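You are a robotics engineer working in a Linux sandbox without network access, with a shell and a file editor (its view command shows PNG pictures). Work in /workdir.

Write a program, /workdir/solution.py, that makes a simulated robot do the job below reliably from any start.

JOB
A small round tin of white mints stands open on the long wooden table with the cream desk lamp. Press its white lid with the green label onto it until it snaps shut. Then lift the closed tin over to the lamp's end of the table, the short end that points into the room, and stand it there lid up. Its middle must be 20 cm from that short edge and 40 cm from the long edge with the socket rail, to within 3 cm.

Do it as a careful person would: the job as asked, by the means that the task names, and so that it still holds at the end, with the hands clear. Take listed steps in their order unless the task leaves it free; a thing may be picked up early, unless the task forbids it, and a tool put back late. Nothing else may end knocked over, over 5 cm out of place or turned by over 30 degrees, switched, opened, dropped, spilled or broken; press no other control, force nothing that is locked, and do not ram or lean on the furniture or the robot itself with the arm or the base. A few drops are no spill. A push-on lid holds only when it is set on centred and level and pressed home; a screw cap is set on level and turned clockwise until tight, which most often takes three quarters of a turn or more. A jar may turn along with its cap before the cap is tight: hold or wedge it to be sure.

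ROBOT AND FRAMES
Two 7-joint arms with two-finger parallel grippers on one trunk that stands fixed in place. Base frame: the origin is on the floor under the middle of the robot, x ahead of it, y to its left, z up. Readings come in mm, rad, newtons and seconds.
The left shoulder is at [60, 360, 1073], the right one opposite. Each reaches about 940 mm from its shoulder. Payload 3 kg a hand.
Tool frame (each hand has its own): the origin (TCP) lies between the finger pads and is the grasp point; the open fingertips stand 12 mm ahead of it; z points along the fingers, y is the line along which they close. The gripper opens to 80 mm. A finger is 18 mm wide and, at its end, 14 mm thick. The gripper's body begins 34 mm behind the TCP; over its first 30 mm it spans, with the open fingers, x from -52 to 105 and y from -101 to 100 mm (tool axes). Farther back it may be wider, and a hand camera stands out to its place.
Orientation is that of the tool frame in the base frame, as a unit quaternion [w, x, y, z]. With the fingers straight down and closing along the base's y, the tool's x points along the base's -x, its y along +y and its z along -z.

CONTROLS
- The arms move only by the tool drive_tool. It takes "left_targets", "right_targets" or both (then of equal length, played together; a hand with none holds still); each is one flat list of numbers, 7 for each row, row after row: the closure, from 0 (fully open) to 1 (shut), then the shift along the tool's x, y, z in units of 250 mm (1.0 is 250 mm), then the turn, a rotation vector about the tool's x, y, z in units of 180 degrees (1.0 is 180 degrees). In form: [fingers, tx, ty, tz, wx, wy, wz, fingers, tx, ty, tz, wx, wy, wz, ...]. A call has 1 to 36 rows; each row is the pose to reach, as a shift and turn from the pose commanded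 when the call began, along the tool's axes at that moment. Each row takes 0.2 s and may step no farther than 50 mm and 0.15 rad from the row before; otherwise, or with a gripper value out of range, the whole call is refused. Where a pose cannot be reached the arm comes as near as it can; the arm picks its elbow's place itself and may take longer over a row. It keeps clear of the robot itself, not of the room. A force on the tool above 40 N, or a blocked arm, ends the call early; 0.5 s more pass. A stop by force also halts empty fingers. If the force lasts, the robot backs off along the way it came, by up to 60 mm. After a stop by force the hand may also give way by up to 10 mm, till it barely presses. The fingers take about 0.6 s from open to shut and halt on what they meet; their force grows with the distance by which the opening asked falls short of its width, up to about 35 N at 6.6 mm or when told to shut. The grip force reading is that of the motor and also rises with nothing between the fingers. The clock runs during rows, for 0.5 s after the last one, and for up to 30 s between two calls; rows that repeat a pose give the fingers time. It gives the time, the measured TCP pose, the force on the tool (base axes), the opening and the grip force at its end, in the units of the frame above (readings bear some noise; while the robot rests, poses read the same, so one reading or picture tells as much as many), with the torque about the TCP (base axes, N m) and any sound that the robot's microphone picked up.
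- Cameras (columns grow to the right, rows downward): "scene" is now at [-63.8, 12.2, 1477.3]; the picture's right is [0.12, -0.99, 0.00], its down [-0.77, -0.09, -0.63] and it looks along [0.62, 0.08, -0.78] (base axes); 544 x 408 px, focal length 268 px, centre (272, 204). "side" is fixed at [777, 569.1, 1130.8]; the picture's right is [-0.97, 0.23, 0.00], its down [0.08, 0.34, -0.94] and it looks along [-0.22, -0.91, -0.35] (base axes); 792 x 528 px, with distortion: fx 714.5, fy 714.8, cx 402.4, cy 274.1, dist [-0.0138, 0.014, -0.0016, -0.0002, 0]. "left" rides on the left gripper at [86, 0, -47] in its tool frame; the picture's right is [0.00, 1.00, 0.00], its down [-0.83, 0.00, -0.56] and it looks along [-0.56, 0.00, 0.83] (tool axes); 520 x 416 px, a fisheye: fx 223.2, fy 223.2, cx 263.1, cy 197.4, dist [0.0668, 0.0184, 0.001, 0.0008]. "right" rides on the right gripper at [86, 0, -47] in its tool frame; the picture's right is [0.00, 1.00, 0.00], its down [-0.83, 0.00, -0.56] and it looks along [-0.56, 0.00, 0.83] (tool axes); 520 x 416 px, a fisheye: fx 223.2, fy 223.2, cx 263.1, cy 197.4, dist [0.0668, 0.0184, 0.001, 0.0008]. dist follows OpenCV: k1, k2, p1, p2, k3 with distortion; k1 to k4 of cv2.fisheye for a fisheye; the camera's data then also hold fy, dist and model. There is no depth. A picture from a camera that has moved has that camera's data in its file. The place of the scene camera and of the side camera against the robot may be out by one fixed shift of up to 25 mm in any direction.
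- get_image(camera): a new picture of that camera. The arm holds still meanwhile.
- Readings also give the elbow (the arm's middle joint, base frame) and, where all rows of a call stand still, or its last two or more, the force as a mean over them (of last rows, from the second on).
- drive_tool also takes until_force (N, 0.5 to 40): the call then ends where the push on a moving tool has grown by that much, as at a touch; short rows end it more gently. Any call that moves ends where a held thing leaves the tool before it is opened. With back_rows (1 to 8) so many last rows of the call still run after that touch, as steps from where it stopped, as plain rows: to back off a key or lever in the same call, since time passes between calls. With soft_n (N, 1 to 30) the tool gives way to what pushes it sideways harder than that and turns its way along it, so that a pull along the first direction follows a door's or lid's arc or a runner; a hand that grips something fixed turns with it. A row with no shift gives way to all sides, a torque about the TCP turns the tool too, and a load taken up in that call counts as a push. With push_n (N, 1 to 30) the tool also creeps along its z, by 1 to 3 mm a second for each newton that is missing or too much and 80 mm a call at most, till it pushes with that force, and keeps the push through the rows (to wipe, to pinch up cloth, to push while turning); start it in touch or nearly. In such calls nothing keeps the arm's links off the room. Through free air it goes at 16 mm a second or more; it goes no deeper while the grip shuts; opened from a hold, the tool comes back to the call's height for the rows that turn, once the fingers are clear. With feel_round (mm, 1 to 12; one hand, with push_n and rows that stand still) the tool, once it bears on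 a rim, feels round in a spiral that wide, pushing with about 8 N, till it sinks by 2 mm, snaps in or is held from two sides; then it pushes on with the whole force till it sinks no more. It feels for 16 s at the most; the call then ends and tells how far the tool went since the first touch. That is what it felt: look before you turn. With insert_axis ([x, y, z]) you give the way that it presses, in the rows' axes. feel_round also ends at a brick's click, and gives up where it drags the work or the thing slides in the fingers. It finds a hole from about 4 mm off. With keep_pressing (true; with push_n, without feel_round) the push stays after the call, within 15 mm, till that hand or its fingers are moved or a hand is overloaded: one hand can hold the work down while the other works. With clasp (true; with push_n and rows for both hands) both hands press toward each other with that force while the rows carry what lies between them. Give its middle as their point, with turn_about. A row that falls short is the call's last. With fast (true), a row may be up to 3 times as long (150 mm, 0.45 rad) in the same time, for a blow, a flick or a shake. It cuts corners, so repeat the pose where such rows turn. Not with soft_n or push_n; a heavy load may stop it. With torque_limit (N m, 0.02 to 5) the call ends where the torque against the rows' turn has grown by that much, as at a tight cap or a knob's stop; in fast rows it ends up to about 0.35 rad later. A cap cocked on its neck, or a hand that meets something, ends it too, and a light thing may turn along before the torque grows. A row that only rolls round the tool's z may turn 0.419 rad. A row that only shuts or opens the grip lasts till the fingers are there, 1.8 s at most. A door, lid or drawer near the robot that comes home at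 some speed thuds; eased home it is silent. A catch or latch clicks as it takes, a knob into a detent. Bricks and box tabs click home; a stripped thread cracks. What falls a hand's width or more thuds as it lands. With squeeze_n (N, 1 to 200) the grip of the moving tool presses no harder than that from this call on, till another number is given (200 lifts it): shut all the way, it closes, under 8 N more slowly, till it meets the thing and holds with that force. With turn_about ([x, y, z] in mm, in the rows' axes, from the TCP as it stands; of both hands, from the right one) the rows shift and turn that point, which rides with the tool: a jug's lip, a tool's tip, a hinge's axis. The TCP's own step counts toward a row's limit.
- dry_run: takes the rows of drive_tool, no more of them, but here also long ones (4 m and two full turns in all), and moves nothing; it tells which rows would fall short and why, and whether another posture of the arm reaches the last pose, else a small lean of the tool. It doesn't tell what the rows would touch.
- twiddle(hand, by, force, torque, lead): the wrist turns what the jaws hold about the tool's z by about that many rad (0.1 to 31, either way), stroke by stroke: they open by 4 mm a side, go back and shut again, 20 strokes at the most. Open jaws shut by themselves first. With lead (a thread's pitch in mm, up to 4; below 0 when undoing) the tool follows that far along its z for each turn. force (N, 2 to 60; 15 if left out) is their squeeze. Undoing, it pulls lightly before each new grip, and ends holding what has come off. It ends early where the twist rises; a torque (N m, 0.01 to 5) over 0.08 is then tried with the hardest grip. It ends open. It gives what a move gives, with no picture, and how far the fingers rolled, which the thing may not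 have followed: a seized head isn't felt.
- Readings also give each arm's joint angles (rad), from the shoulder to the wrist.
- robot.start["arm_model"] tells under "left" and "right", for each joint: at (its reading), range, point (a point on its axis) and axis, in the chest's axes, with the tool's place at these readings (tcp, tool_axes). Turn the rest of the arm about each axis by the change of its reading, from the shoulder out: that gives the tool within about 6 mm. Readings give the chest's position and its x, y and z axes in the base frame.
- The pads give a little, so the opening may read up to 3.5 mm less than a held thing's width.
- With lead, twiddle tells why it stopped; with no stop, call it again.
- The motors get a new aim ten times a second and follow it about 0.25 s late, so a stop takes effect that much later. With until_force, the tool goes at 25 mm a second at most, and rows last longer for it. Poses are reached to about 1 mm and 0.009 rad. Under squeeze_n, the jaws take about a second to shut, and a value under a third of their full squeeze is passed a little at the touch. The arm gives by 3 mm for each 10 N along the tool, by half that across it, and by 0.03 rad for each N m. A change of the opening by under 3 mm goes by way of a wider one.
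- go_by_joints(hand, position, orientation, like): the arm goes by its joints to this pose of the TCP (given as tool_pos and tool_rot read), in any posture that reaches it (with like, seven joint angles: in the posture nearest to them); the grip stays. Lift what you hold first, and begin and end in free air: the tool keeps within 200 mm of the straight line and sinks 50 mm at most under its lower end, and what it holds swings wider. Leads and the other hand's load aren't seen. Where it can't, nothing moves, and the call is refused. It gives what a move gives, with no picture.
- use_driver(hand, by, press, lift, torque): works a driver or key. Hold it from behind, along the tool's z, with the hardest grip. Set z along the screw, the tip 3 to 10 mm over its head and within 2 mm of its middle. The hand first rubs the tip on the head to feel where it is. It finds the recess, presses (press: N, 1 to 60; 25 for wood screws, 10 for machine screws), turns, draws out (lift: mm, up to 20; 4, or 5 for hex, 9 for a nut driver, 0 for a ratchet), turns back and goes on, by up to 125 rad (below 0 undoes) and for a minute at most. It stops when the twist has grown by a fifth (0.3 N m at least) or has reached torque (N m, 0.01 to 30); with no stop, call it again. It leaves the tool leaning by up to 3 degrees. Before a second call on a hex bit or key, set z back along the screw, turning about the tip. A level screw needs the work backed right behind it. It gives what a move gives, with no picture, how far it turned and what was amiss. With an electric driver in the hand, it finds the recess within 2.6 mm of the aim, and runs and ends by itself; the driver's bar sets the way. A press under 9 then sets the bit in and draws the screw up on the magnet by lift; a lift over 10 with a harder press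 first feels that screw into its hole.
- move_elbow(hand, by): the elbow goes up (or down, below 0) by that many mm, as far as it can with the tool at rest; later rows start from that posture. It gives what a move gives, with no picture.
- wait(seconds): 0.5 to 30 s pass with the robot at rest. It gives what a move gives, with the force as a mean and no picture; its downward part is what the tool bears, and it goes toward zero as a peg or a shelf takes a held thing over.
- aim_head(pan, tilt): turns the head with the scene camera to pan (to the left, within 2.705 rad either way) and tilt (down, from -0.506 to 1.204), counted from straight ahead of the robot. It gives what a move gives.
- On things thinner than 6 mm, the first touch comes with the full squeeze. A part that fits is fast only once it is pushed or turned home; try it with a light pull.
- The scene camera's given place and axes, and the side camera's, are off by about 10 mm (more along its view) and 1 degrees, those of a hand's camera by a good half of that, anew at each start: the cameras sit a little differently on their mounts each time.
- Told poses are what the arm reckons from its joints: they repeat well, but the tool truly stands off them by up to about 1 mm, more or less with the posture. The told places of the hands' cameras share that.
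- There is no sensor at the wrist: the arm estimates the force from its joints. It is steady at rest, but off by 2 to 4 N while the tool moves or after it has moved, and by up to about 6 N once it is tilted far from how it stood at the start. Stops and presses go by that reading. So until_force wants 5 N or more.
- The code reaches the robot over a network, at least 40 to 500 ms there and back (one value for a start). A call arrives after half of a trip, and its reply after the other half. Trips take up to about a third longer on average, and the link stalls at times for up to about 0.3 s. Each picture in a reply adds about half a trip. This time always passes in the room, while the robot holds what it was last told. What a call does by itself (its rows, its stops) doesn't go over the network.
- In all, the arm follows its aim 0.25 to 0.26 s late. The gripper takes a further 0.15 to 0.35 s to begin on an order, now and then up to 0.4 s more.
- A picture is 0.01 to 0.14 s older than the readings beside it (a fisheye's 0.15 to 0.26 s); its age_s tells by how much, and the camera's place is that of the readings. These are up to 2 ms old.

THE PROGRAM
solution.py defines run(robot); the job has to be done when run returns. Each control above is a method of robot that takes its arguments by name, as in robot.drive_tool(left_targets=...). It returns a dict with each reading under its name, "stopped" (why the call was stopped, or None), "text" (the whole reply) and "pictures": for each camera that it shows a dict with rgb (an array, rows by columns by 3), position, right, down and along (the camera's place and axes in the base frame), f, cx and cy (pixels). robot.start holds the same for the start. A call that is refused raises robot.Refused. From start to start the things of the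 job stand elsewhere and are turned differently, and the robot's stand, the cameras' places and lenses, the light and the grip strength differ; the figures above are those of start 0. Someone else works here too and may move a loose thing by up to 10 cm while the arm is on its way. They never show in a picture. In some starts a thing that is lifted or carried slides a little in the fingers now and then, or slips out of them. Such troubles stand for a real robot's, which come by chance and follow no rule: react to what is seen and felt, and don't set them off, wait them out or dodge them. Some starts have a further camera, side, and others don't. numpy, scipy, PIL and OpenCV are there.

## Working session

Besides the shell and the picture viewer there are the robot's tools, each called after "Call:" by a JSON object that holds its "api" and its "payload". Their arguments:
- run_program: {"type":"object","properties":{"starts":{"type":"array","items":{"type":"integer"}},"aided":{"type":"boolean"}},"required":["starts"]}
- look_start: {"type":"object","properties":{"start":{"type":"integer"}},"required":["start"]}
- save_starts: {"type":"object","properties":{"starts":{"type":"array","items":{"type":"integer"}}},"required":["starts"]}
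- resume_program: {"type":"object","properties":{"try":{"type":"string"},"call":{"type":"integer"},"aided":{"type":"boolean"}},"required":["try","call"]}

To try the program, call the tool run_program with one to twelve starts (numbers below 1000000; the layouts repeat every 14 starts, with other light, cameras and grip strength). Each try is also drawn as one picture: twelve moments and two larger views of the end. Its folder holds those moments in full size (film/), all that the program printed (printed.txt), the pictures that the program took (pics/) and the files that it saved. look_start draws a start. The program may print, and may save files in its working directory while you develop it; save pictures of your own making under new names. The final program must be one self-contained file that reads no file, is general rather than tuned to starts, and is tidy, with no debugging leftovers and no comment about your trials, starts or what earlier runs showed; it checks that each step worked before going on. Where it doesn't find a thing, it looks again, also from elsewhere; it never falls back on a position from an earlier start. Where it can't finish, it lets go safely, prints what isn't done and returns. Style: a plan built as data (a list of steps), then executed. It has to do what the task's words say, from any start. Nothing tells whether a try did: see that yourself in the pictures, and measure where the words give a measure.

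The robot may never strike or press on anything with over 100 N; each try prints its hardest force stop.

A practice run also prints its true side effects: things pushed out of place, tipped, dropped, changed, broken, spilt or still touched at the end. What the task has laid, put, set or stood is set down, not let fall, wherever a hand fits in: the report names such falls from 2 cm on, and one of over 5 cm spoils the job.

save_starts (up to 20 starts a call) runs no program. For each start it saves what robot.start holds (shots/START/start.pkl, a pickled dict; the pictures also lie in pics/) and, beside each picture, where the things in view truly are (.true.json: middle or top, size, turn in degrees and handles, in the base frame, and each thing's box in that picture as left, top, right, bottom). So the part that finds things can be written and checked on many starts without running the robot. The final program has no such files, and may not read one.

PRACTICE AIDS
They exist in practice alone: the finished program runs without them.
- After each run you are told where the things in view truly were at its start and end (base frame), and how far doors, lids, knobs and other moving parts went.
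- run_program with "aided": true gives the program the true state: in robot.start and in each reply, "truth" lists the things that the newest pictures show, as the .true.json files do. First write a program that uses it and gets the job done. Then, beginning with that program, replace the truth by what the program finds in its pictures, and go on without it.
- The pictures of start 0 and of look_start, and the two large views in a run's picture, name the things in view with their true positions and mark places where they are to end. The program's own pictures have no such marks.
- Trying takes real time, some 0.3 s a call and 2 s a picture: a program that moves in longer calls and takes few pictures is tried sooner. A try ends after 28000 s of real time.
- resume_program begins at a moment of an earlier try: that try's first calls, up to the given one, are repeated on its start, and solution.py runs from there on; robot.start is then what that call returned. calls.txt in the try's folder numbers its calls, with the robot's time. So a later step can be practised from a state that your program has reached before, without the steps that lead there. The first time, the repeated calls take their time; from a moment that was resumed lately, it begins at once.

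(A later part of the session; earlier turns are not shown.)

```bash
    def coordinates(self, xy):
        offset = xy[..., :2] - self.corner
        return offset @ self.across, offset @ self.inward


def strongest_rise(distances, values, strip=10):
    """Where `values` step up most along `distances`, and by how much in all."""
    cells = np.round((distances - distances.min()) / CELL).astype(int)
    kernel = np.r_[np.ones(strip), 0, -np.ones(strip)]
    rise = np.convolve(np.bincount(cells, values), kernel, "same")
    return distances.min() + CELL * rise.argmax(), rise.max()


def rough_wood_map(views, z):
    """Grid points in view, and for each a value from -0.5 (not table) to 0.5 (table)."""
    plane = at_height(GRID, z)
    seen = np.array([view.sees(plane, 750) for view in views])
    wood = np.array([view.sample(view.rough_wood, plane) for view in views])
    known = seen.any(0)
    return GRID[known], (wood * seen).sum(0)[known] / seen.sum(0)[known] - 0.5


def find_corner(views, z):
    """The table's near corner, roughly."""
    points, wood = rough_wood_map(views, z)
    options = []
    for heading in np.arange(-20.0, 110.0):
        (front, first), (short, second) = (strongest_rise(points @ direction(h), wood)
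                                           for h in (heading, heading - 90))
        options.append((min(first, second), first + second, Table(heading, front, short)))
    weaker, _, table = max(options, key=lambda option: option[1])
    if weaker < 150:
        raise Setback("no table corner in sight")
    return table


def refine_edge(views, z, start, end, inside, leeway=30, turns=np.arange(-3, 3.1, 0.25)):
    """A point on the table's edge near the line start-end, and the turn of that line."""
    along = np.arange(-0.5, 0.5, 3 / apart(start, end))[:, None] * apart(start, end)
    middle, offsets = (start + end) / 2, np.arange(-leeway - 25, leeway + 26)
    strip = at_height(middle + along[..., None] * unit(end - start) + offsets[:, None] * inside, z)
    rise = np.zeros(strip.shape[:2])
    for view in views:
        step = gaussian_filter1d(view.sample(-view.pale, strip), 3, axis=1, order=1)
        rise += np.clip(step, -4, 4) * view.sees(strip, 700).all(1, keepdims=True)
    hand = np.sign(unit(end - start) @ [inside[1], -inside[0]])
    rows = np.broadcast_to(np.arange(len(along))[:, None], (len(along), 2 * leeway + 1))
    scores = np.array([
        map_coordinates(rise, [rows, np.arange(25, 2 * leeway + 26)
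                               + hand * along * np.tan(np.radians(turn))], order=1).sum(0)
        for turn in turns])
    turn, offset = np.unravel_index(scores.argmax(), scores.shape)
    if scores.max() < 15 or offset in (0, 2 * leeway):
        raise Setback("an edge of the table is not plain to see")
    return middle + (offset - leeway) * inside, turns[turn]


def measure_table(views, z):
    """The table's end, and its width from the front edge to the edge with the rail."""
    rough = find_corner(views, z)
    on_front, front_turn = refine_edge(views, z, rough.point(0, 0), rough.point(0, 550), rough.across)
    on_short, short_turn = refine_edge(views, z, rough.point(0, 0), rough.point(750, 0), rough.inward)
    if abs(front_turn - short_turn) > 2:
        raise Setback("the table's edges do not come out square")
    heading = rough.heading + (front_turn + short_turn) / 2
    table = Table(heading, on_front @ direction(heading), on_short @ direction(heading - 90))
    points, wood = rough_wood_map(views, z)
    across, inward = table.coordinates(points)
    end = (inward > 0) & (inward < 350) & (across > FROM_RAIL_EDGE)
    if not end.any():
        raise Setback("the edge with the rail is not in sight")
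    width = -strongest_rise(-across[end], wood[end])[0]
    on_rear, _ = refine_edge(views, z, table.point(width, 0), table.point(width, 350),
                             -table.across, leeway=40, turns=[0.0])
    return table, table.coordinates(on_rear)[0]


# ---------------------------------------------------------------- the lid and the tin

def trace_edges(view, image, points, outward, tangent, reach):
    """The steepest fall of `image` across an outline, within `reach` pixels of each point."""
    pixels = view.project(points)
    along = unit(view.project(points + 0.1 * tangent) - pixels)
    normal = along[:, ::-1] * [1, -1]
    normal *= np.sign(((view.project(points + 0.1 * outward) - pixels) * normal).sum(1))[:, None]
    offsets = np.arange(-reach - 3, reach + 3.1, 0.25)
    line = pixels[:, None] + offsets[:, None] * normal[:, None]
    profile = sum(read_pixels(image, line + k * along[:, None]) for k in (-1, 0, 1)) / 3
    fall = -4 * gaussian_filter1d(profile, 3, axis=1, order=1, mode="nearest")
    best = 12 + fall[:, 12:-12].argmax(1)
    before, peak, after = (fall[np.arange(len(best)), best + k] for k in (-1, 0, 1))
    found = (peak > 2.0) & (peak >= np.maximum(before, after))
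    offset = offsets[best] + 0.125 * (before - after) / np.minimum(before - 2 * peak + after, -1e-6)
    return pixels + offset[:, None] * normal, normal, found


def fit_outline(view, image, clear, outline, guess, spread):
    """Fit outline(x) to the edges; gives x, the points in view and those that lie on an edge."""
    x = guess
    for reach in (4.0, 2.0, 1.5):
        points, outward, tangent = outline(x)
        edge, normal, found = trace_edges(view, image, points, outward, tangent, reach)
        seen = view.sample(clear, points) > 0.99
        found &= seen

        def misses(x):
            return ((view.project(outline(x)[0]) - edge) * normal).sum(1)[found]

        x = least_squares(lambda x: np.r_[misses(x), 0.3 * (x - guess) / spread], x,
                          loss="cauchy", f_scale=reach / 4).x
    return x, seen.sum(), (np.abs(misses(x)) < 0.8).sum()


def label_outline(x):
    axis = unit(np.r_[x[3:], 1.0])
    outward = spokes(axis)
    return x[:3] + LABEL_RADIUS * outward, outward, np.cross(axis, outward)


def fit_label(view, clear, border, z):
    """The lid whose label has the given border pixels, or None if it is no lid."""
    rays = view.rays(border)
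    if (rays @ view.axes[2]).max() > -0.05:
        return None
    flat = view.hit(rays, z * UP)
    middle = (flat.min(0) + flat.max(0)) / 2
    guess = view.place + (middle - view.place) * LABEL_RADIUS / apart(flat, middle).mean()
    if not -60 < guess[2] - z < 160:
        return None

    def off_circle(x):
        on_lid = view.hit(rays, x[:3], unit(np.r_[x[3:], 1.0]))
        return np.r_[np.linalg.norm(on_lid - x[:3], axis=1) - LABEL_RADIUS, x[3:]]

    guess = least_squares(off_circle, np.r_[guess, 0, 0], loss="soft_l1", max_nfev=30).x
    red = view.rgb[..., 0]
    x, seen, good = fit_outline(view, -red, clear, label_outline, guess,
                                np.array([10, 10, 10, 0.2, 0.2]))
    points, outward, _ = label_outline(x)
    lid = Lid(x[:3], unit(np.r_[x[3:], 1.0]))
    ring, label = (np.median(view.sample(red, points + k * outward)) for k in (5, -2.5))
    slack = 0.05 * np.linalg.norm(lid.top - view.place)
    plausible = (good >= max(50, 0.75 * seen) and ring > 1.3 * label and tilt(lid.axis) < 50
                 and -slack < lid.top[2] - z < 100)
    return lid if plausible else None


def find_lid(view, z):
    """The lid, by its round green label on white, or None."""
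    red, green, blue = cv2.split(cv2.GaussianBlur(view.rgb, (0, 0), 0.7))
    clear = view.clear()
    mask = ((green > 1.12 * red + 3) & (green > 0.95 * blue)).astype(np.uint8) & clear
    mask = cv2.morphologyEx(mask, cv2.MORPH_CLOSE, np.ones((3, 3)))
    blobs = cv2.findContours(mask, cv2.RETR_EXTERNAL, cv2.CHAIN_APPROX_NONE)[0]
    for blob in sorted(blobs, key=cv2.contourArea, reverse=True)[:8]:
        hull = cv2.convexHull(blob)
        if cv2.contourArea(hull) > 120 and len(hull) >= 8:
            lid = fit_label(view, clear, hull[:, 0].astype(float), z)
            if lid is not None:
                return lid
    return None


def tin_outline(view, foot):
    """The tin's outline as seen from the camera: offsets from its foot, outward, tangent."""
    outward = spokes(UP)
    sight = at_height(view.place - foot, 0)
    height = np.where(outward @ sight > TIN_RADIUS, 0.0, TIN_OUTLINE_HEIGHT)
    tangent = np.cross(UP, outward)
    cosine = TIN_RADIUS / max(np.linalg.norm(sight), 1e-6)
    if cosine < 0.75:
        for side in (-1, 1):
            flank = cosine * unit(sight) + side * np.sqrt(1 - cosine ** 2) * np.cross(UP, unit(sight))
            outward = np.vstack([outward, np.tile(flank, (8, 1))])
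            tangent = np.vstack([tangent, np.tile(UP, (8, 1))])
            height = np.r_[height, np.linspace(0.1, 0.9, 8) * TIN_OUTLINE_HEIGHT]
    return TIN_RADIUS * outward + np.outer(height, UP), outward, tangent


def fit_tin(view, clear, guess, leeway=12):
    """The foot of a tin that stands near `guess`, and its number of edge points; or None."""
    offsets, outward, _ = tin_outline(view, guess)
    steps = np.arange(-leeway, leeway + 1, 1.5)
    feet = guess + at_height(np.stack(np.meshgrid(steps, steps), -1).reshape(-1, 2), 0)
    points = feet[:, None] + offsets
    gap = 0.6 + np.linalg.norm(guess - view.place) / 150
    step = view.sample(view.pale, points - gap * outward) - view.sample(view.pale, points + gap * outward)
    guess = feet[(np.clip(step, -25, 25) * view.sample(clear, points)).sum(1).argmax()]
    offsets, outward, tangent = tin_outline(view, guess)
    foot, seen, good = fit_outline(view, view.pale, clear, lambda x: (x + offsets, outward, tangent),
                                   guess, np.array([10, 10, 1.0]))
    inside = foot + 0.8 * offsets
    shown = view.sample(clear, inside) > 0.99
    plausible = (good >= max(18, 0.6 * seen) and shown.any()
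                 and view.sample(view.wood, inside)[shown].mean() < 0.3
                 and abs(foot[2] - guess[2]) < 3 + 0.02 * np.linalg.norm(foot - view.place))
    return (foot, good) if plausible else None


def find_tin(view, z, lid, table, expected=None):
    """The foot of the open tin, a white round thing on the wood, or None."""
    clear = view.clear(lid)
    fit = None if expected is None else fit_tin(view, clear, at_height(expected, z))
    if fit is not None:
        return fit[0]
    plane = at_height(GRID, z + TIN_HEIGHT / 2)
    seen = view.sample(clear, plane) * (np.linalg.norm(plane - view.place, axis=-1) < 520)
    white = ((0.5 - view.sample(view.wood, plane)) * seen).astype(np.float32)
    radius = CELL * np.hypot(*np.mgrid[-14:15, -14:15])
    disc, ring = radius < TIN_RADIUS - 4, (radius > TIN_RADIUS + 8) & (radius < TIN_RADIUS + 22)
    score = cv2.filter2D(white, -1, disc / disc.sum() - ring / ring.sum())
    score *= np.minimum(*table.coordinates(GRID)) > 0
    peaks = np.argwhere((score > 0.3) & (score == cv2.dilate(score, np.ones((9, 9)))))
    peaks = sorted(map(tuple, peaks), key=lambda peak: -score[peak])[:4]
    fits = [fit_tin(view, clear, at_height(GRID[peak], z), 18) for peak in peaks]
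    fits = [fit for fit in fits if fit is not None]
    return max(fits, key=lambda fit: fit[1])[0] if fits else None


# ---------------------------------------------------------------- the hands

class Hand:
    """One arm with its gripper and camera. Its orientation is a heading and a lean."""

    def __init__(self, robot, name):
        self.robot, self.name = robot, name
        self.side = 1 if name == "left" else -1
        self.reply = robot.start
        self.aim, self.aim_axes = self.position, self.axes
        self.grip = OPEN
        self.parked = False
        self.mount, self.table_z = np.zeros(6), DESK_HEIGHT
        self.calibrated = False
        self.views = []
        model = robot.start["arm_model"][name]
        joints = np.array(model["point"])
        self.shoulder = joints[0] + robot.start["chest position"]
        self.span = (np.linalg.norm(joints[3] - joints[0])
                     + np.linalg.norm(joints[4] - joints[3]) - 7.0)
        wrist = np.array(model["tcp"]) - joints[4]
        self.wrist_back = abs(wrist @ model["axis"][6])
        self.wrist_aside = np.sqrt(wrist @ wrist - self.wrist_back ** 2)

    @property
    def position(self):
        return np.array(self.reply[f"{self.name}_tool_pos"], float)

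    @property
    def axes(self):
        return Rotation.from_quat(np.roll(self.reply[f"{self.name}_tool_rot"], -1)).as_matrix()

    @property
    def heading(self):
        return bearing(self.aim_axes[:, 1]) - 90

    @property
    def lean(self):
        return np.degrees(np.arcsin(self.aim_axes[2, 0])) * -1

    @property
    def opening(self):
        return self.reply[f"{self.name}_opening"]

    @property
    def holding(self):
        return self.grip == SHUT and self.opening > 2 * TIN_RADIUS - 8

    def facing(self, xy):
        """The heading from the shoulder to a place."""
        return bearing(xy[:2] - self.shoulder[:2])

    def reaches(self, xy, heading, lean):
        """Whether the fingertips get down to the table there."""
        fingers = tool_axes(heading, lean)[:, 2]
        tcp = at_height(xy, self.table_z + tip_drop(lean))
        back = self.shoulder - (tcp - self.wrist_back * fingers)
        aside = np.linalg.norm(np.cross(back, fingers)) - self.wrist_aside
        return np.hypot(aside, back @ fingers) <= self.span

    def least_lean(self, *places):
        """The least lean that reaches all the places; infinite if none does."""
        return next((lean for lean in range(MOST_LEAN + 1)
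                     if all(self.reaches(xy, self.facing(xy), lean) for xy in places)), np.inf)

    def drive(self, position, axes, shares, **options):
        """Go the given shares of the straight way to a pose, one row each."""
        start, start_axes = self.aim, self.aim_axes
        shift = start_axes.T @ (position - start)
        turn = Rotation.from_matrix(start_axes.T @ axes).as_rotvec()
        rows = [[self.grip, *(share * shift / 250), *(share * turn / np.pi)] for share in shares]
        targets = {f"{self.name}_targets": [float(value) for row in rows for value in row]}
        self.reply = self.robot.drive_tool(**targets, **options)
        self.parked = False
        self.aim, self.aim_axes = position, axes
        stopped = self.reply["stopped"]
        if stopped:
            self.aim = self.position
            if np.linalg.norm(turn) > 0.01:
                self.aim_axes = self.axes
        if self.grip == SHUT and stopped and "left the tool" in stopped:
            raise Setback("the thing slipped out of the fingers")
        return stopped

    def move(self, position, heading=None, lean=None):
        """Go through free air, starting and ending gently."""
        axes = tool_axes(self.heading if heading is None else heading,
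                         self.lean if lean is None else lean)
        angle = Rotation.from_matrix(self.aim_axes.T @ axes).magnitude()
        pace = 28 if self.grip == SHUT else 48
        count = int(1.6 * max(np.linalg.norm(position - self.aim) / pace, angle / 0.14)) + 2
        if count > 36:
            half = Rotation.from_matrix([self.aim_axes, axes]).mean().as_matrix()
            self.move((self.aim + position) / 2, bearing(half[:, 1]) - 90,
                      -np.degrees(np.arcsin(half[2, 0])))
            return self.move(position, bearing(axes[:, 1]) - 90, -np.degrees(np.arcsin(axes[2, 0])))
        stopped = self.drive(position, axes, (1 - np.cos(np.linspace(0, np.pi, count + 1)[1:])) / 2)
        if stopped:
            raise Setback(f"the {self.name} hand was stopped: {stopped}")
        if np.linalg.norm(self.position - position) > 8:
            raise Setback(f"the {self.name} hand fell short of its aim")

    def nudge(self, shift, lean=None):
        self.move(self.aim + shift, lean=lean)

    def travel(self, position, heading, lean=0.0):
        """Go somewhere with an empty hand, clear above the things on the table."""
        height = self.table_z + TRAVEL_HEIGHT
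        if apart(self.aim, position) > 60:
            if self.aim[2] < height - 20:
                self.move(at_height(self.aim, height))
            if position[2] < height - 20:
                self.move(at_height(position, height), heading, lean)
        self.move(position, heading, lean)

    def park(self):
        if not self.parked:
            self.travel(np.array([470.0, self.side * 390.0, DESK_HEIGHT + 250]), 0.0)
            self.parked = True

    def lower(self, depth, pace, force=TOUCH_FORCE):
        """Go straight down by `pace` a row; true if that ends at a touch."""
        count = int(np.clip(np.ceil(depth / pace), 1, 36))
        return bool(self.drive(self.aim - depth * UP, self.aim_axes,
                               np.linspace(0, 1, count + 1)[1:], until_force=force))

    def set_grip(self, grip):
        self.grip = grip
        self.drive(self.aim, self.aim_axes, [0] * 4)

    def look(self):
        self.reply = self.robot.wait(seconds=0.5)
        picture = self.robot.get_image(camera=self.name)["pictures"][self.name]
        return View(picture, self.position, self.axes, self.opening, self.mount)


# ---------------------------------------------------------------- the job

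class Job:
    """What is known of the scene, and the actions that the plan is made of."""

    def __init__(self, robot):
        self.left, self.right = self.hands = Hand(robot, "left"), Hand(robot, "right")
        self.table = self.goal = None
        self.lid = self.tin = None
        self.closed = self.placed = self.confirmed = False
        self.clutter = np.ones(GRID.shape[:2], np.float32)

    def use(self, hand):
        """Get the other hand out of the way."""
        (self.right if hand is self.left else self.left).park()
        return hand

    # Looking

    def note_clutter(self, view, z):
        plane = at_height(GRID, z)
        seen = view.sees(plane, 450)
        self.clutter[seen] = 0.35 * self.clutter[seen] + 0.65 * (1 - view.sample(view.wood, plane)[seen])

    def observe(self, hand):
        """Take a picture and note where the lid and the open tin are; gives those that it shows."""
        view = hand.look()
        self.note_clutter(view, hand.table_z)
        lid = find_lid(view, hand.table_z)
        tin = find_tin(view, hand.table_z, lid, self.table, self.tin)
        if lid is not None:
            self.lid = lid
        if tin is not None:
            self.tin = tin
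        if lid is not None and not hand.holding and np.linalg.norm(lid.top - view.place) < 330:
            height = lid.top[2] - hand.table_z
            if height < CLOSED_HEIGHT - 7:
                self.closed = False
            elif tin is None:
                self.tin = at_height(lid.top, hand.table_z)
        return lid, tin

    def find_table(self, attempt):
        """Look down from both hands, from higher up and farther back each time."""
        for hand in self.hands:
            hand.move(at_height(hand.aim, max(hand.aim[2], DESK_HEIGHT + 230)))
        for hand in self.hands:
            hand.move(np.array([520.0 - 50 * attempt, hand.side * 190.0,
                                DESK_HEIGHT + 290 + 40 * attempt]), -hand.side * 15.0, 0.0)
        for hand in self.hands:
            hand.views.append(hand.look())
        self.table = find_corner(self.left.views + self.right.views, DESK_HEIGHT)

    def calibrate(self, hand, attempt):
        """See one spot of the table from several sides, and work out how the camera sits."""
        self.use(hand)
        spot = self.table.point(220 + 30 * attempt, 230 - 30 * attempt)
        heading = hand.facing(spot)
        views = []
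        for turn, lean, ahead, height in ((0, 0, 0, 230), (55, 0, 0, 130), (0, 20, 40, 130),
                                          (-55, 0, 0, 130), (0, -18, -50, 110)):
            hand.travel(at_height(spot + ahead * direction(heading), hand.table_z + height),
                        heading + turn, lean)
            views.append(hand.look())
        hand.mount, hand.table_z = calibrate_mount(views, spot - 20 * direction(heading))
        hand.views += views
        for view in hand.views:
            view.remount(hand.mount)
            self.note_clutter(view, hand.table_z)
        hand.calibrated = True

    def measure_goal(self, attempt):
        """Look along the short edge toward the rail, and measure from those two edges."""
        hand = self.use(self.left)
        spot = self.table.point(370 - 40 * attempt, 110 + 30 * attempt)
        hand.travel(at_height(spot, hand.table_z + 290), self.table.heading - 5 * attempt, 20.0)
        hand.views.append(hand.look())
        self.table, width = measure_table(hand.views, hand.table_z)
        if not 600 < width < 1000:
            raise Setback("the table's end does not measure as a short edge")
        self.goal = self.table.point(width - FROM_RAIL_EDGE, FROM_SHORT_EDGE)
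        print(f"goal {self.goal.round(1)}, table {width:.0f} wide")

    def search(self, attempt):
        """Look over the table from one place after another till tin and lid are both found."""
        places = [self.table.point(across + 40 * attempt, inward) for across, inward in
                  ((200, 250), (150, 480), (130, 130), (350, 200), (330, 380), (90, 350))]
        for xy in places:
            hand = min(self.hands, key=lambda hand: apart(xy, hand.shoulder) - 60 * (not hand.parked))
            heading = hand.facing(xy)
            distance = min(apart(xy, hand.shoulder), 740)
            self.use(hand).travel(at_height(hand.shoulder[:2] + distance * direction(heading),
                                            hand.table_z + 190 - 25 * attempt), heading, 8.0)
            self.observe(hand)
            if self.things_known():
                print(f"lid {self.lid.top.round(1)}, tin {self.tin.round(1)}")
                return
        raise Setback("the " + ("lid" if self.lid is None else "tin") + " is not to be seen")

    def things_known(self):
        return self.lid is not None and self.tin is not None

    # Choosing

    def clutter_at(self, points):
        return read_pixels(self.clutter, (points[..., :2] - GRID[0, 0]) / CELL)

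    def choose_heading(self, hand, xy, lean, slope=np.zeros(2)):
        """A heading at which the fingers have room, and close across a tilted lid's slope."""
        fingers = np.array([[x, side * y] for x in (-12, 0, 12) for y in (48, 54, 60) for side in (-1, 1)])
        camera = np.array([[x, y] for x in (-80, -100, -120) for y in (-20, 0, 20)])

        def cost(heading):
            plan = np.array([direction(heading), direction(heading + 90)])
            return (self.clutter_at(xy[:2] + fingers @ plan).mean()
                    + self.clutter_at(xy[:2] + camera @ plan).mean() * (lean > EASY_LEAN)
                    + 5 * abs(slope @ plan[1]) + 0.006 * abs(heading - hand.facing(xy)))

        headings = [h for h in hand.facing(xy) + np.arange(-80, 81, 10) if hand.reaches(xy, h, lean)]
        if not headings:
            raise Setback(f"the {hand.name} hand does not reach there as it leans")
        return min(headings, key=cost)

    def free_spot(self, near, reachers, avoid=()):
        """The bare spot of the table nearest to `near` that all (hand, lean) pairs reach."""
        disc = (CELL * np.hypot(*np.mgrid[-16:17, -16:17]) < 64).astype(np.float32)
        cost = 1500 * cv2.filter2D(self.clutter, -1, disc / disc.sum()) + apart(GRID, near)
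        cost[np.minimum(*self.table.coordinates(GRID)) < 100] = np.inf
        for xy in avoid:
            cost[apart(GRID, xy) < 130] = np.inf
        cost, spots = cost[::3, ::3].ravel(), GRID[::3, ::3].reshape(-1, 2)
        for index in np.argsort(cost)[:np.isfinite(cost).sum()]:
            xy = spots[index]
            if all(hand.reaches(xy + 30 * direction(hand.facing(xy)), hand.facing(xy), lean)
                   for hand, lean in reachers):
                return xy
        raise Setback("no free spot within reach")

    def choose_carrier(self, source, target, avoid=()):
        """Hand and lean for a carry, and a spot to hand over at if the other hand must go on."""
        def best(*places):
            return min(self.hands, key=lambda hand: (
                hand.least_lean(*places), max(apart(xy, hand.shoulder) for xy in places)))

        hand, first, second = best(source, target), best(source), best(target)
        relayed = max(first.least_lean(source), second.least_lean(target))
        if not np.isfinite(relayed):
            raise Setback("neither hand reaches that far")
        if hand.least_lean(source, target) <= max(EASY_LEAN, relayed + 5):
            return hand, hand.least_lean(source, target), None
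        spot = self.free_spot((source[:2] + target[:2]) / 2, [(first, 0), (second, 0)], avoid)
        return first, first.least_lean(source), spot

    # Handling

    def hover_over_lid(self, hand, lean):
        """Centre the open fingers just above the lid; false if the lid is now somewhere else."""
        lean = min(lean + 2, MOST_LEAN) if lean else 0
        for gap in (60, 12, 12, 12):
            aimed = self.lid
            if gap > 12:
                heading = self.choose_heading(hand, aimed.top, lean, aimed.axis[:2])
            hand.travel(aimed.top + (gap + tip_drop(lean)) * UP, heading, lean)
            lid, _ = self.observe(hand)
            if lid is None:
                self.lid = None
                raise Setback("the lid is not where it was")
            if apart(lid.top, aimed.top) > 20 or np.linalg.norm(lid.axis - aimed.axis) > 0.15:
                return False
            if gap == 12 and apart(lid.top, hand.position) < 1.5:
                break
        return True

    def pick_up(self, hand):
        """Grip the lid below the fingers by its rim, and lift it."""
        top = self.lid.top
        on_table = top[2] - hand.table_z < LID_HEIGHT + 3.5
        tips = top[2] - (13.0 if self.closed else LID_HEIGHT + 1.0)
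        hand.nudge(at_height(top - hand.position, -6))
        if hand.lower(hand.position[2] - tip_drop(hand.lean) - max(tips, hand.table_z + 4), 1.5):
            raise Setback("a finger met something on the way down")
        if on_table:
            if not hand.lower(10, 0.6):
                raise Setback("the fingers did not find the table")
            hand.nudge(0.8 * UP)
        hand.set_grip(SHUT)
        if not hand.holding:
            raise Setback("the fingers closed on nothing")
        height = CLOSED_HEIGHT if self.closed else LID_HEIGHT
        hand.nudge((hand.table_z + CARRY_HEIGHT + height - top[2]) * UP)

    def held_lid(self, hand):
        """Look again with the lid in hand; gives the lid and, if it shows, the open tin."""
        lid, tin = self.observe(hand)
        if not hand.holding or lid is None or np.linalg.norm(lid.top - hand.position) > 25:
            raise Setback("the lid is no longer in the fingers")
        return lid, tin

    def carry(self, hand, xy):
        """Bring the middle of the held lid over a place, at its present height."""
        lid, _ = self.held_lid(hand)
        heading = self.choose_heading(hand, xy, hand.lean)
        offset = tool_axes(heading, hand.lean) @ hand.axes.T @ (lid.top - hand.position)
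        hand.move(at_height(xy[:2] - offset[:2], hand.aim[2]), heading)

    def level(self, hand, lid):
        """The lean that levels the held lid, and the lid's top from the TCP at that lean."""
        slope = np.degrees(np.arcsin(lid.axis[:2] @ direction(hand.heading)))
        lean = hand.lean + (slope if abs(slope) > 1 else 0)
        lean = np.clip(lean, -15, MOST_LEAN + 2)
        turn = tool_axes(hand.heading, lean) @ tool_axes(hand.heading, hand.lean).T
        return lean, turn @ (lid.top - hand.position)

    def put_down(self, hand):
        """Lower the held thing till the table bears it, and let go."""
        lid, _ = self.held_lid(hand)
        lean, offset = self.level(hand, lid)
        if hand.reaches(hand.aim, hand.heading, lean):
            hand.nudge(lid.top - offset - hand.position, lean)
        gap = lid.top[2] - hand.table_z - (CLOSED_HEIGHT if self.closed else LID_HEIGHT)
        before = hand.position[2]
        touched = gap > 9 and hand.lower(gap - 8, 3)
        if not (touched or hand.lower(18, 0.8)) or before - hand.position[2] < gap - 12:
            raise Setback("the thing did not come to rest on the table")
        self.let_go(hand)

    def let_go(self, hand):
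        hand.set_grip(OPEN)
        hand.nudge(55 * UP)
        self.lid = None
        self.observe(hand)

    def line_up(self, hand):
        """Hold the lid level and centred just above the open tin."""
        gap = None
        for _ in range(7):
            lid, tin = self.held_lid(hand)
            if tin is None:
                self.tin = None
                raise Setback("the tin is not where it was")
            miss = apart(lid.top, tin)
            print(f"  lid {(lid.top - tin).round(1)} from the tin, tilted {tilt(lid.axis):.1f}")
            if gap == 9 and miss < 0.7 and tilt(lid.axis) < 2:
                return
            if miss > 15:
                hand.nudge((hand.table_z + CARRY_HEIGHT + LID_HEIGHT - lid.top[2]) * UP)
                self.carry(hand, tin)
                gap = None
                continue
            gap = 9
            lean, offset = self.level(hand, lid)
            target = tin + (TIN_HEIGHT + gap + LID_HEIGHT) * UP - offset
            if not hand.reaches(target - 4 * at_height(direction(hand.heading), 0), hand.heading, lean):
                raise Setback("the lid sits askew in the fingers")
            hand.nudge(target - hand.position, lean)
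        if miss > 1.5 or tilt(lid.axis) > 3:
            raise Setback("the lid does not line up with the tin")

    def press_home(self, hand):
        """Set the lid on the tin and press, harder each time, till it snaps; true if it did."""
        above = hand.aim
        seat = hand.position[2] - (self.lid.top[2] - self.tin[2] - CLOSED_HEIGHT)
        if hand.lower(hand.position[2] - seat + 8, 1.0) and hand.position[2] < seat + 6:
            print(f"  touch {hand.position[2] - seat:.1f}")
            lid, _ = self.held_lid(hand)
            print(f"  seated {(lid.top - self.tin).round(1)} tilted {tilt(lid.axis):.1f}")
            rest = hand.aim
            for force in PRESS_FORCES if tilt(lid.axis) < 3 else ():
                if not hand.lower(30, 1.5, force):
                    hand.move(rest)
                print(f"  press {force}: {hand.position[2] - seat:.1f}", hand.reply.get("heard"))
                if self.snapped(hand):
                    return True
        hand.move(above + 15 * UP)
        return False

    def snapped(self, hand):
        return "snap" in str(hand.reply.get("heard"))

    def fetch_lid(self, target, avoid=()):
        """Pick up the lid (and a tin that is fast on it) with a hand that gets it to target()."""
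        for _ in range(6):
            closed = self.closed
            hand, lean, relay = self.choose_carrier(self.lid.top, target(), avoid)
            if not self.hover_over_lid(self.use(hand), lean):
                continue
            if closed != self.closed:
                raise Setback("the lid is off the tin again")
            self.pick_up(hand)
            if self.closed and self.held_lid(hand)[1] is not None:
                self.closed = False
                raise Setback("the lid came off without the tin")
            if relay is None:
                return hand
            self.carry(hand, relay)
            self.put_down(hand)
            if self.lid is None:
                break
        raise Setback("the lid could not be picked up")

    def close_tin(self, attempt):
        hand = self.fetch_lid(lambda: self.tin, [self.tin])
        self.carry(hand, self.tin)
        for _ in range(3):
            self.line_up(hand)
            if self.press_home(hand):
                self.closed = True
                self.let_go(hand)
                return
        raise Setback("the lid did not snap shut")

    def place_tin(self, attempt):
        hand = self.fetch_lid(lambda: self.goal)
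        self.carry(hand, self.goal)
        self.put_down(hand)

    def tin_placed(self):
        return (self.closed and self.lid is not None and tilt(self.lid.axis) < 6
                and apart(self.lid.top, self.goal) < PLACE_TOLERANCE)

    def withdraw(self, attempt):
        """Look once more from higher up, and take both hands away."""
        hand = min(self.hands, key=lambda hand: apart(hand.aim, self.goal))
        hand.travel(at_height(self.goal - 50 * direction(hand.facing(self.goal)),
                              hand.table_z + TRAVEL_HEIGHT), hand.facing(self.goal))
        self.lid = None
        self.observe(hand)
        if self.tin_placed():
            for hand in self.hands:
                hand.park()

    def hands_clear(self):
        return all(hand.parked for hand in self.hands)

    def recover(self):
        """After a setback: set down what is held, free the hands and look afresh."""
        for hand in self.hands:
            refused = []
            while hand.holding and len(refused) < 3:
                try:
                    hand.move(at_height(hand.aim, max(hand.aim[2], hand.table_z + CARRY_HEIGHT + 14)))
                    tin = [] if self.closed or self.tin is None else [self.tin]
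                    refused.append(self.free_spot(hand.aim, [(hand, hand.lean)], tin + refused))
                    self.carry(hand, refused[-1])
                    self.put_down(hand)
                except Setback:
                    refused.append(hand.aim[:2])
            if hand.holding:
                hand.lower(70, 2)
            if not hand.parked and hand.calibrated:
                if not hand.holding and hand.aim[2] < hand.table_z + 50:
                    hand.nudge(30 * UP)
                hand.set_grip(OPEN)
                hand.move(at_height(hand.aim, max(hand.aim[2], hand.table_z + TRAVEL_HEIGHT)))
                self.lid = self.tin = None
                self.observe(hand)


# ---------------------------------------------------------------- the plan

def make_plan(job):
    return [
        Step("find the table", job.find_table, lambda: job.table is not None, 3),
        Step("calibrate the left camera", partial(job.calibrate, job.left),
             lambda: job.left.calibrated, 3),
        Step("measure where the tin is to stand", job.measure_goal, lambda: job.goal is not None, 3),
        Step("calibrate the right camera", partial(job.calibrate, job.right),
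             lambda: job.right.calibrated, 3),
        Step("find the tin and its lid", job.search, job.things_known, 3),
        Step("press the lid onto the tin till it snaps", job.close_tin, lambda: job.closed, 8),
        Step("stand the closed tin at the lamp's end", job.place_tin, job.tin_placed, 8),
        Step("take the hands clear", job.withdraw, job.hands_clear, 4),
    ]


def execute(plan, recover, troubles):
    """Always work on the first step whose check fails; gives the steps that stay undone."""
    failures = dict.fromkeys((step.name for step in plan), 0)
    for _ in range(40):
        step = next((step for step in plan if not step.done()), None)
        if step is None or failures[step.name] >= step.attempts:
            break
        print(step.name)
        try:
            step.action(failures[step.name])
        except troubles as trouble:
            print(f"  setback: {trouble}")
            try:
                recover()
            except troubles as trouble:
                print(f"  setback while recovering: {trouble}")
        failures[step.name] += not step.done()
    return [step for step in plan if not step.done()]


def run(robot):
    job = Job(robot)
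    troubles = (Setback, robot.Refused)
    undone = execute(make_plan(job), job.recover, troubles)
    if not undone:
        print(f"done: the closed tin stands {apart(job.lid.top, job.goal):.0f} mm from its place")
        return
    for hand in job.hands:
        try:
            hand.park()
        except troubles as trouble:
            print(f"  the {hand.name} hand stays where it is: {trouble}")
    print("not done: " + "; ".join(step.name for step in undone))
E
cat > dev/off1.py <<'E'
import sys,pickle,time,json,glob; sys.path.insert(0,'dev'); sys.path.insert(0,'.')
from main import *
np.set_printoptions(suppress=True,precision=1,linewidth=200)
def mk(pic,rd,h,mount=np.zeros(6)):
    return View(pic,np.array(rd[h+'_tool_pos']),Rotation.from_quat(np.roll(rd[h+'_tool_rot'],-1)).as_matrix(),rd[h+'_opening'],mount)
def corner(top): return np.array(top[:2])+700*direction(135)-400*direction(45)
if __name__=='__main__':
    print(tool_axes(0,0).round(2),tool_axes(90,20).round(2))
    for s in range(20):
        d=pickle.load(open(f'shots/{s}/start.pkl','rb')); th={}
        for f in glob.glob(f'shots/{s}/pics/*.true.json'):
            for t in json.load(open(f))['things']: th[t['name']]=t
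        V=[mk(d['pictures'][h],d,h) for h in('left','right')]
        t=time.time()
        try: T=find_corner(V,750)
        except Setback as e: print(s,e); continue
        out=f"{s} {T.heading} {T.corner-corner(th['work wing']['top'])}"
        L=np.array(th['work wing']['top'])+[-304,-49.5,7]
        for v in V:
            lid=find_lid(v,750); tin=find_tin(v,750,lid,T)
            out+=f" | lid {None if lid is None else lid.top-L} tin {None if tin is None else tin-th['mint tin']['centre']+[0,0,10]}"
        print(out,round(time.time()-t,1))
E
python3 dev/off1.py
```

```text
[[-1.  0.  0.]
 [ 0.  1.  0.]
 [-0.  0. -1.]] [[-0.  -1.   0. ]
 [-0.9  0.   0.3]
 [-0.3  0.  -0.9]]
0 47.0 [-29.6 -20.4] | lid None tin None | lid [16.4  1.2 -7.6] tin [-9.3 -3.   9.8] 0.6
1 44.0 [-31.9   9.5] | lid None tin [-4.  -2.2  7.5] | lid [  8.7  -5.1 -14.9] tin [ 2.8 -6.8 -1.8] 0.7
2 45.0 [-24.3 -21.2] | lid [ 13.9 -22.2   3.7] tin None | lid [ 14.9   0.9 -20.2] tin [-2.  -5.5 -0.9] 0.7
3 42.0 [-49.8  39. ] | lid None tin [-3.3  0.6 10. ] | lid [  8.7  -4.9 -13.7] tin [-5.9 -6.8 -0.7] 0.6
4 44.0 [-30.1  22.2] | lid None tin None | lid [11.3 -3.7 -9.9] tin [ 4.9 -2.9 -2.5] 0.6
5 46.0 [-26.8 -16.8] | lid None tin [-2.8  3.6 -1.3] | lid [  9.9  -2.4 -15.7] tin [ 0.9 -6.8 -7.3] 0.6
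6 45.0 [-16.7  -1.6] | lid [ 17.2 -15.6 -23.2] tin [ 1.3 -0.4 -5.9] | lid [ 28.1  -3.1 -31.2] tin None 0.6
7 46.0 [-28.1 -32.3] | lid [ 13.1 -26.7 -12.7] tin [-1.7 -3.3  3.7] | lid [-2.   2.4 -6.1] tin [-11.8   1.2   5.2] 0.7
8 45.0 [-41.8   8.2] | lid [ 11.  -24.9  -8.6] tin [-2.6 -0.6  4.9] | lid [  9.6   1.6 -16.2] tin [-0.9 -2.6 -6.8] 0.6
9 44.0 [-32.1  34.2] | lid None tin [-6.9 -2.6  1.8] | lid [ 9.  -5.8 -6.6] tin [ 3.2 -5.9 -2.8] 0.6
10 45.0 [-19.1  -4.2] | lid [ 10.5 -13.6 -15.5] tin [-0.2  0.1 -3.4] | lid [ 9.9 -5.2 -7.3] tin [ 3.6 -6.9  3.3] 0.6
11 46.0 [-20.8 -20.9] | lid [  7.2 -26.8 -10.3] tin [-4.1 -0.6  7.4] | lid [13.6 -4.1 -6.9] tin [ -8.1 -12.3  10.1] 0.7
12 44.0 [-21.4   3.3] | lid [  5.5 -23.  -16.2] tin [-10.8  -2.5   5.9] | lid [-1.1 -3.8  1.9] tin None 0.8
13 46.0 [-21.3 -18.2] | lid None tin [-7.7  1.3  7.6] | lid [24.5  1.3 -8.1] tin [-0.9 -3.7  6.3] 0.7
14 45.0 [-37.5  -7. ] | lid None tin [-5.5 -3.2 -0.5] | lid [ 10.5  -4.7 -14.2] tin [-7.7 -5.5  1.5] 0.9
15 44.0 [-33.8  25.5] | lid None tin [-0.1  0.1  8.7] | lid [  8.5   3.2 -13. ] tin [ 0.1 -1.8 -4.3] 0.7
16 45.0 [-25.1  -7. ] | lid None tin [ 1.5 -2.7  7. ] | lid [ 0.4 -9.5  0.3] tin [-7.7 -7.3  7.4] 0.6
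17 45.0 [-30.   -4.1] | lid [  5.6 -16.9  -7.2] tin [-10.4  -0.8  11.1] | lid [-2.9 -0.  -5.4] tin [-8.8 -1.5  4.4] 0.6
18 45.0 [-15.6  12.4] | lid [ 17.5 -17.7 -14.7] tin [ 4.5  1.7 -1.4] | lid [22.6 -1.5 -7.3] tin None 0.6
19 45.0 [-60.1  27. ] | lid None tin [-12.4   3.8   0.9] | lid [  9.1 -13.2  -8.4] tin [ -4.1 -14.2  10.3] 0.6
```

```bash
cd /workdir; ls; ls dev runs; wc -l main.py solution.py
```

```text
dev
main.py
pics
runs
shots
solution.py
start0
dev:
X.pkl
hands.png
lib0.py
lib1.py
m.png
m2.png
mont.py
off1.py
scene_0.png
scene_12.png
scene_18.png
scene_6.png
side.png
summ.py
t1.py
t2.py
t3.py
t4.py
t5.py
t6.py
vis0.py
vis1.py
x1.pkl
z.py

runs:
002_start1
003_start1
004_start1
005_start0
005_start12
005_start3
005_start9
 1044 main.py
   91 solution.py
 1135 total
```

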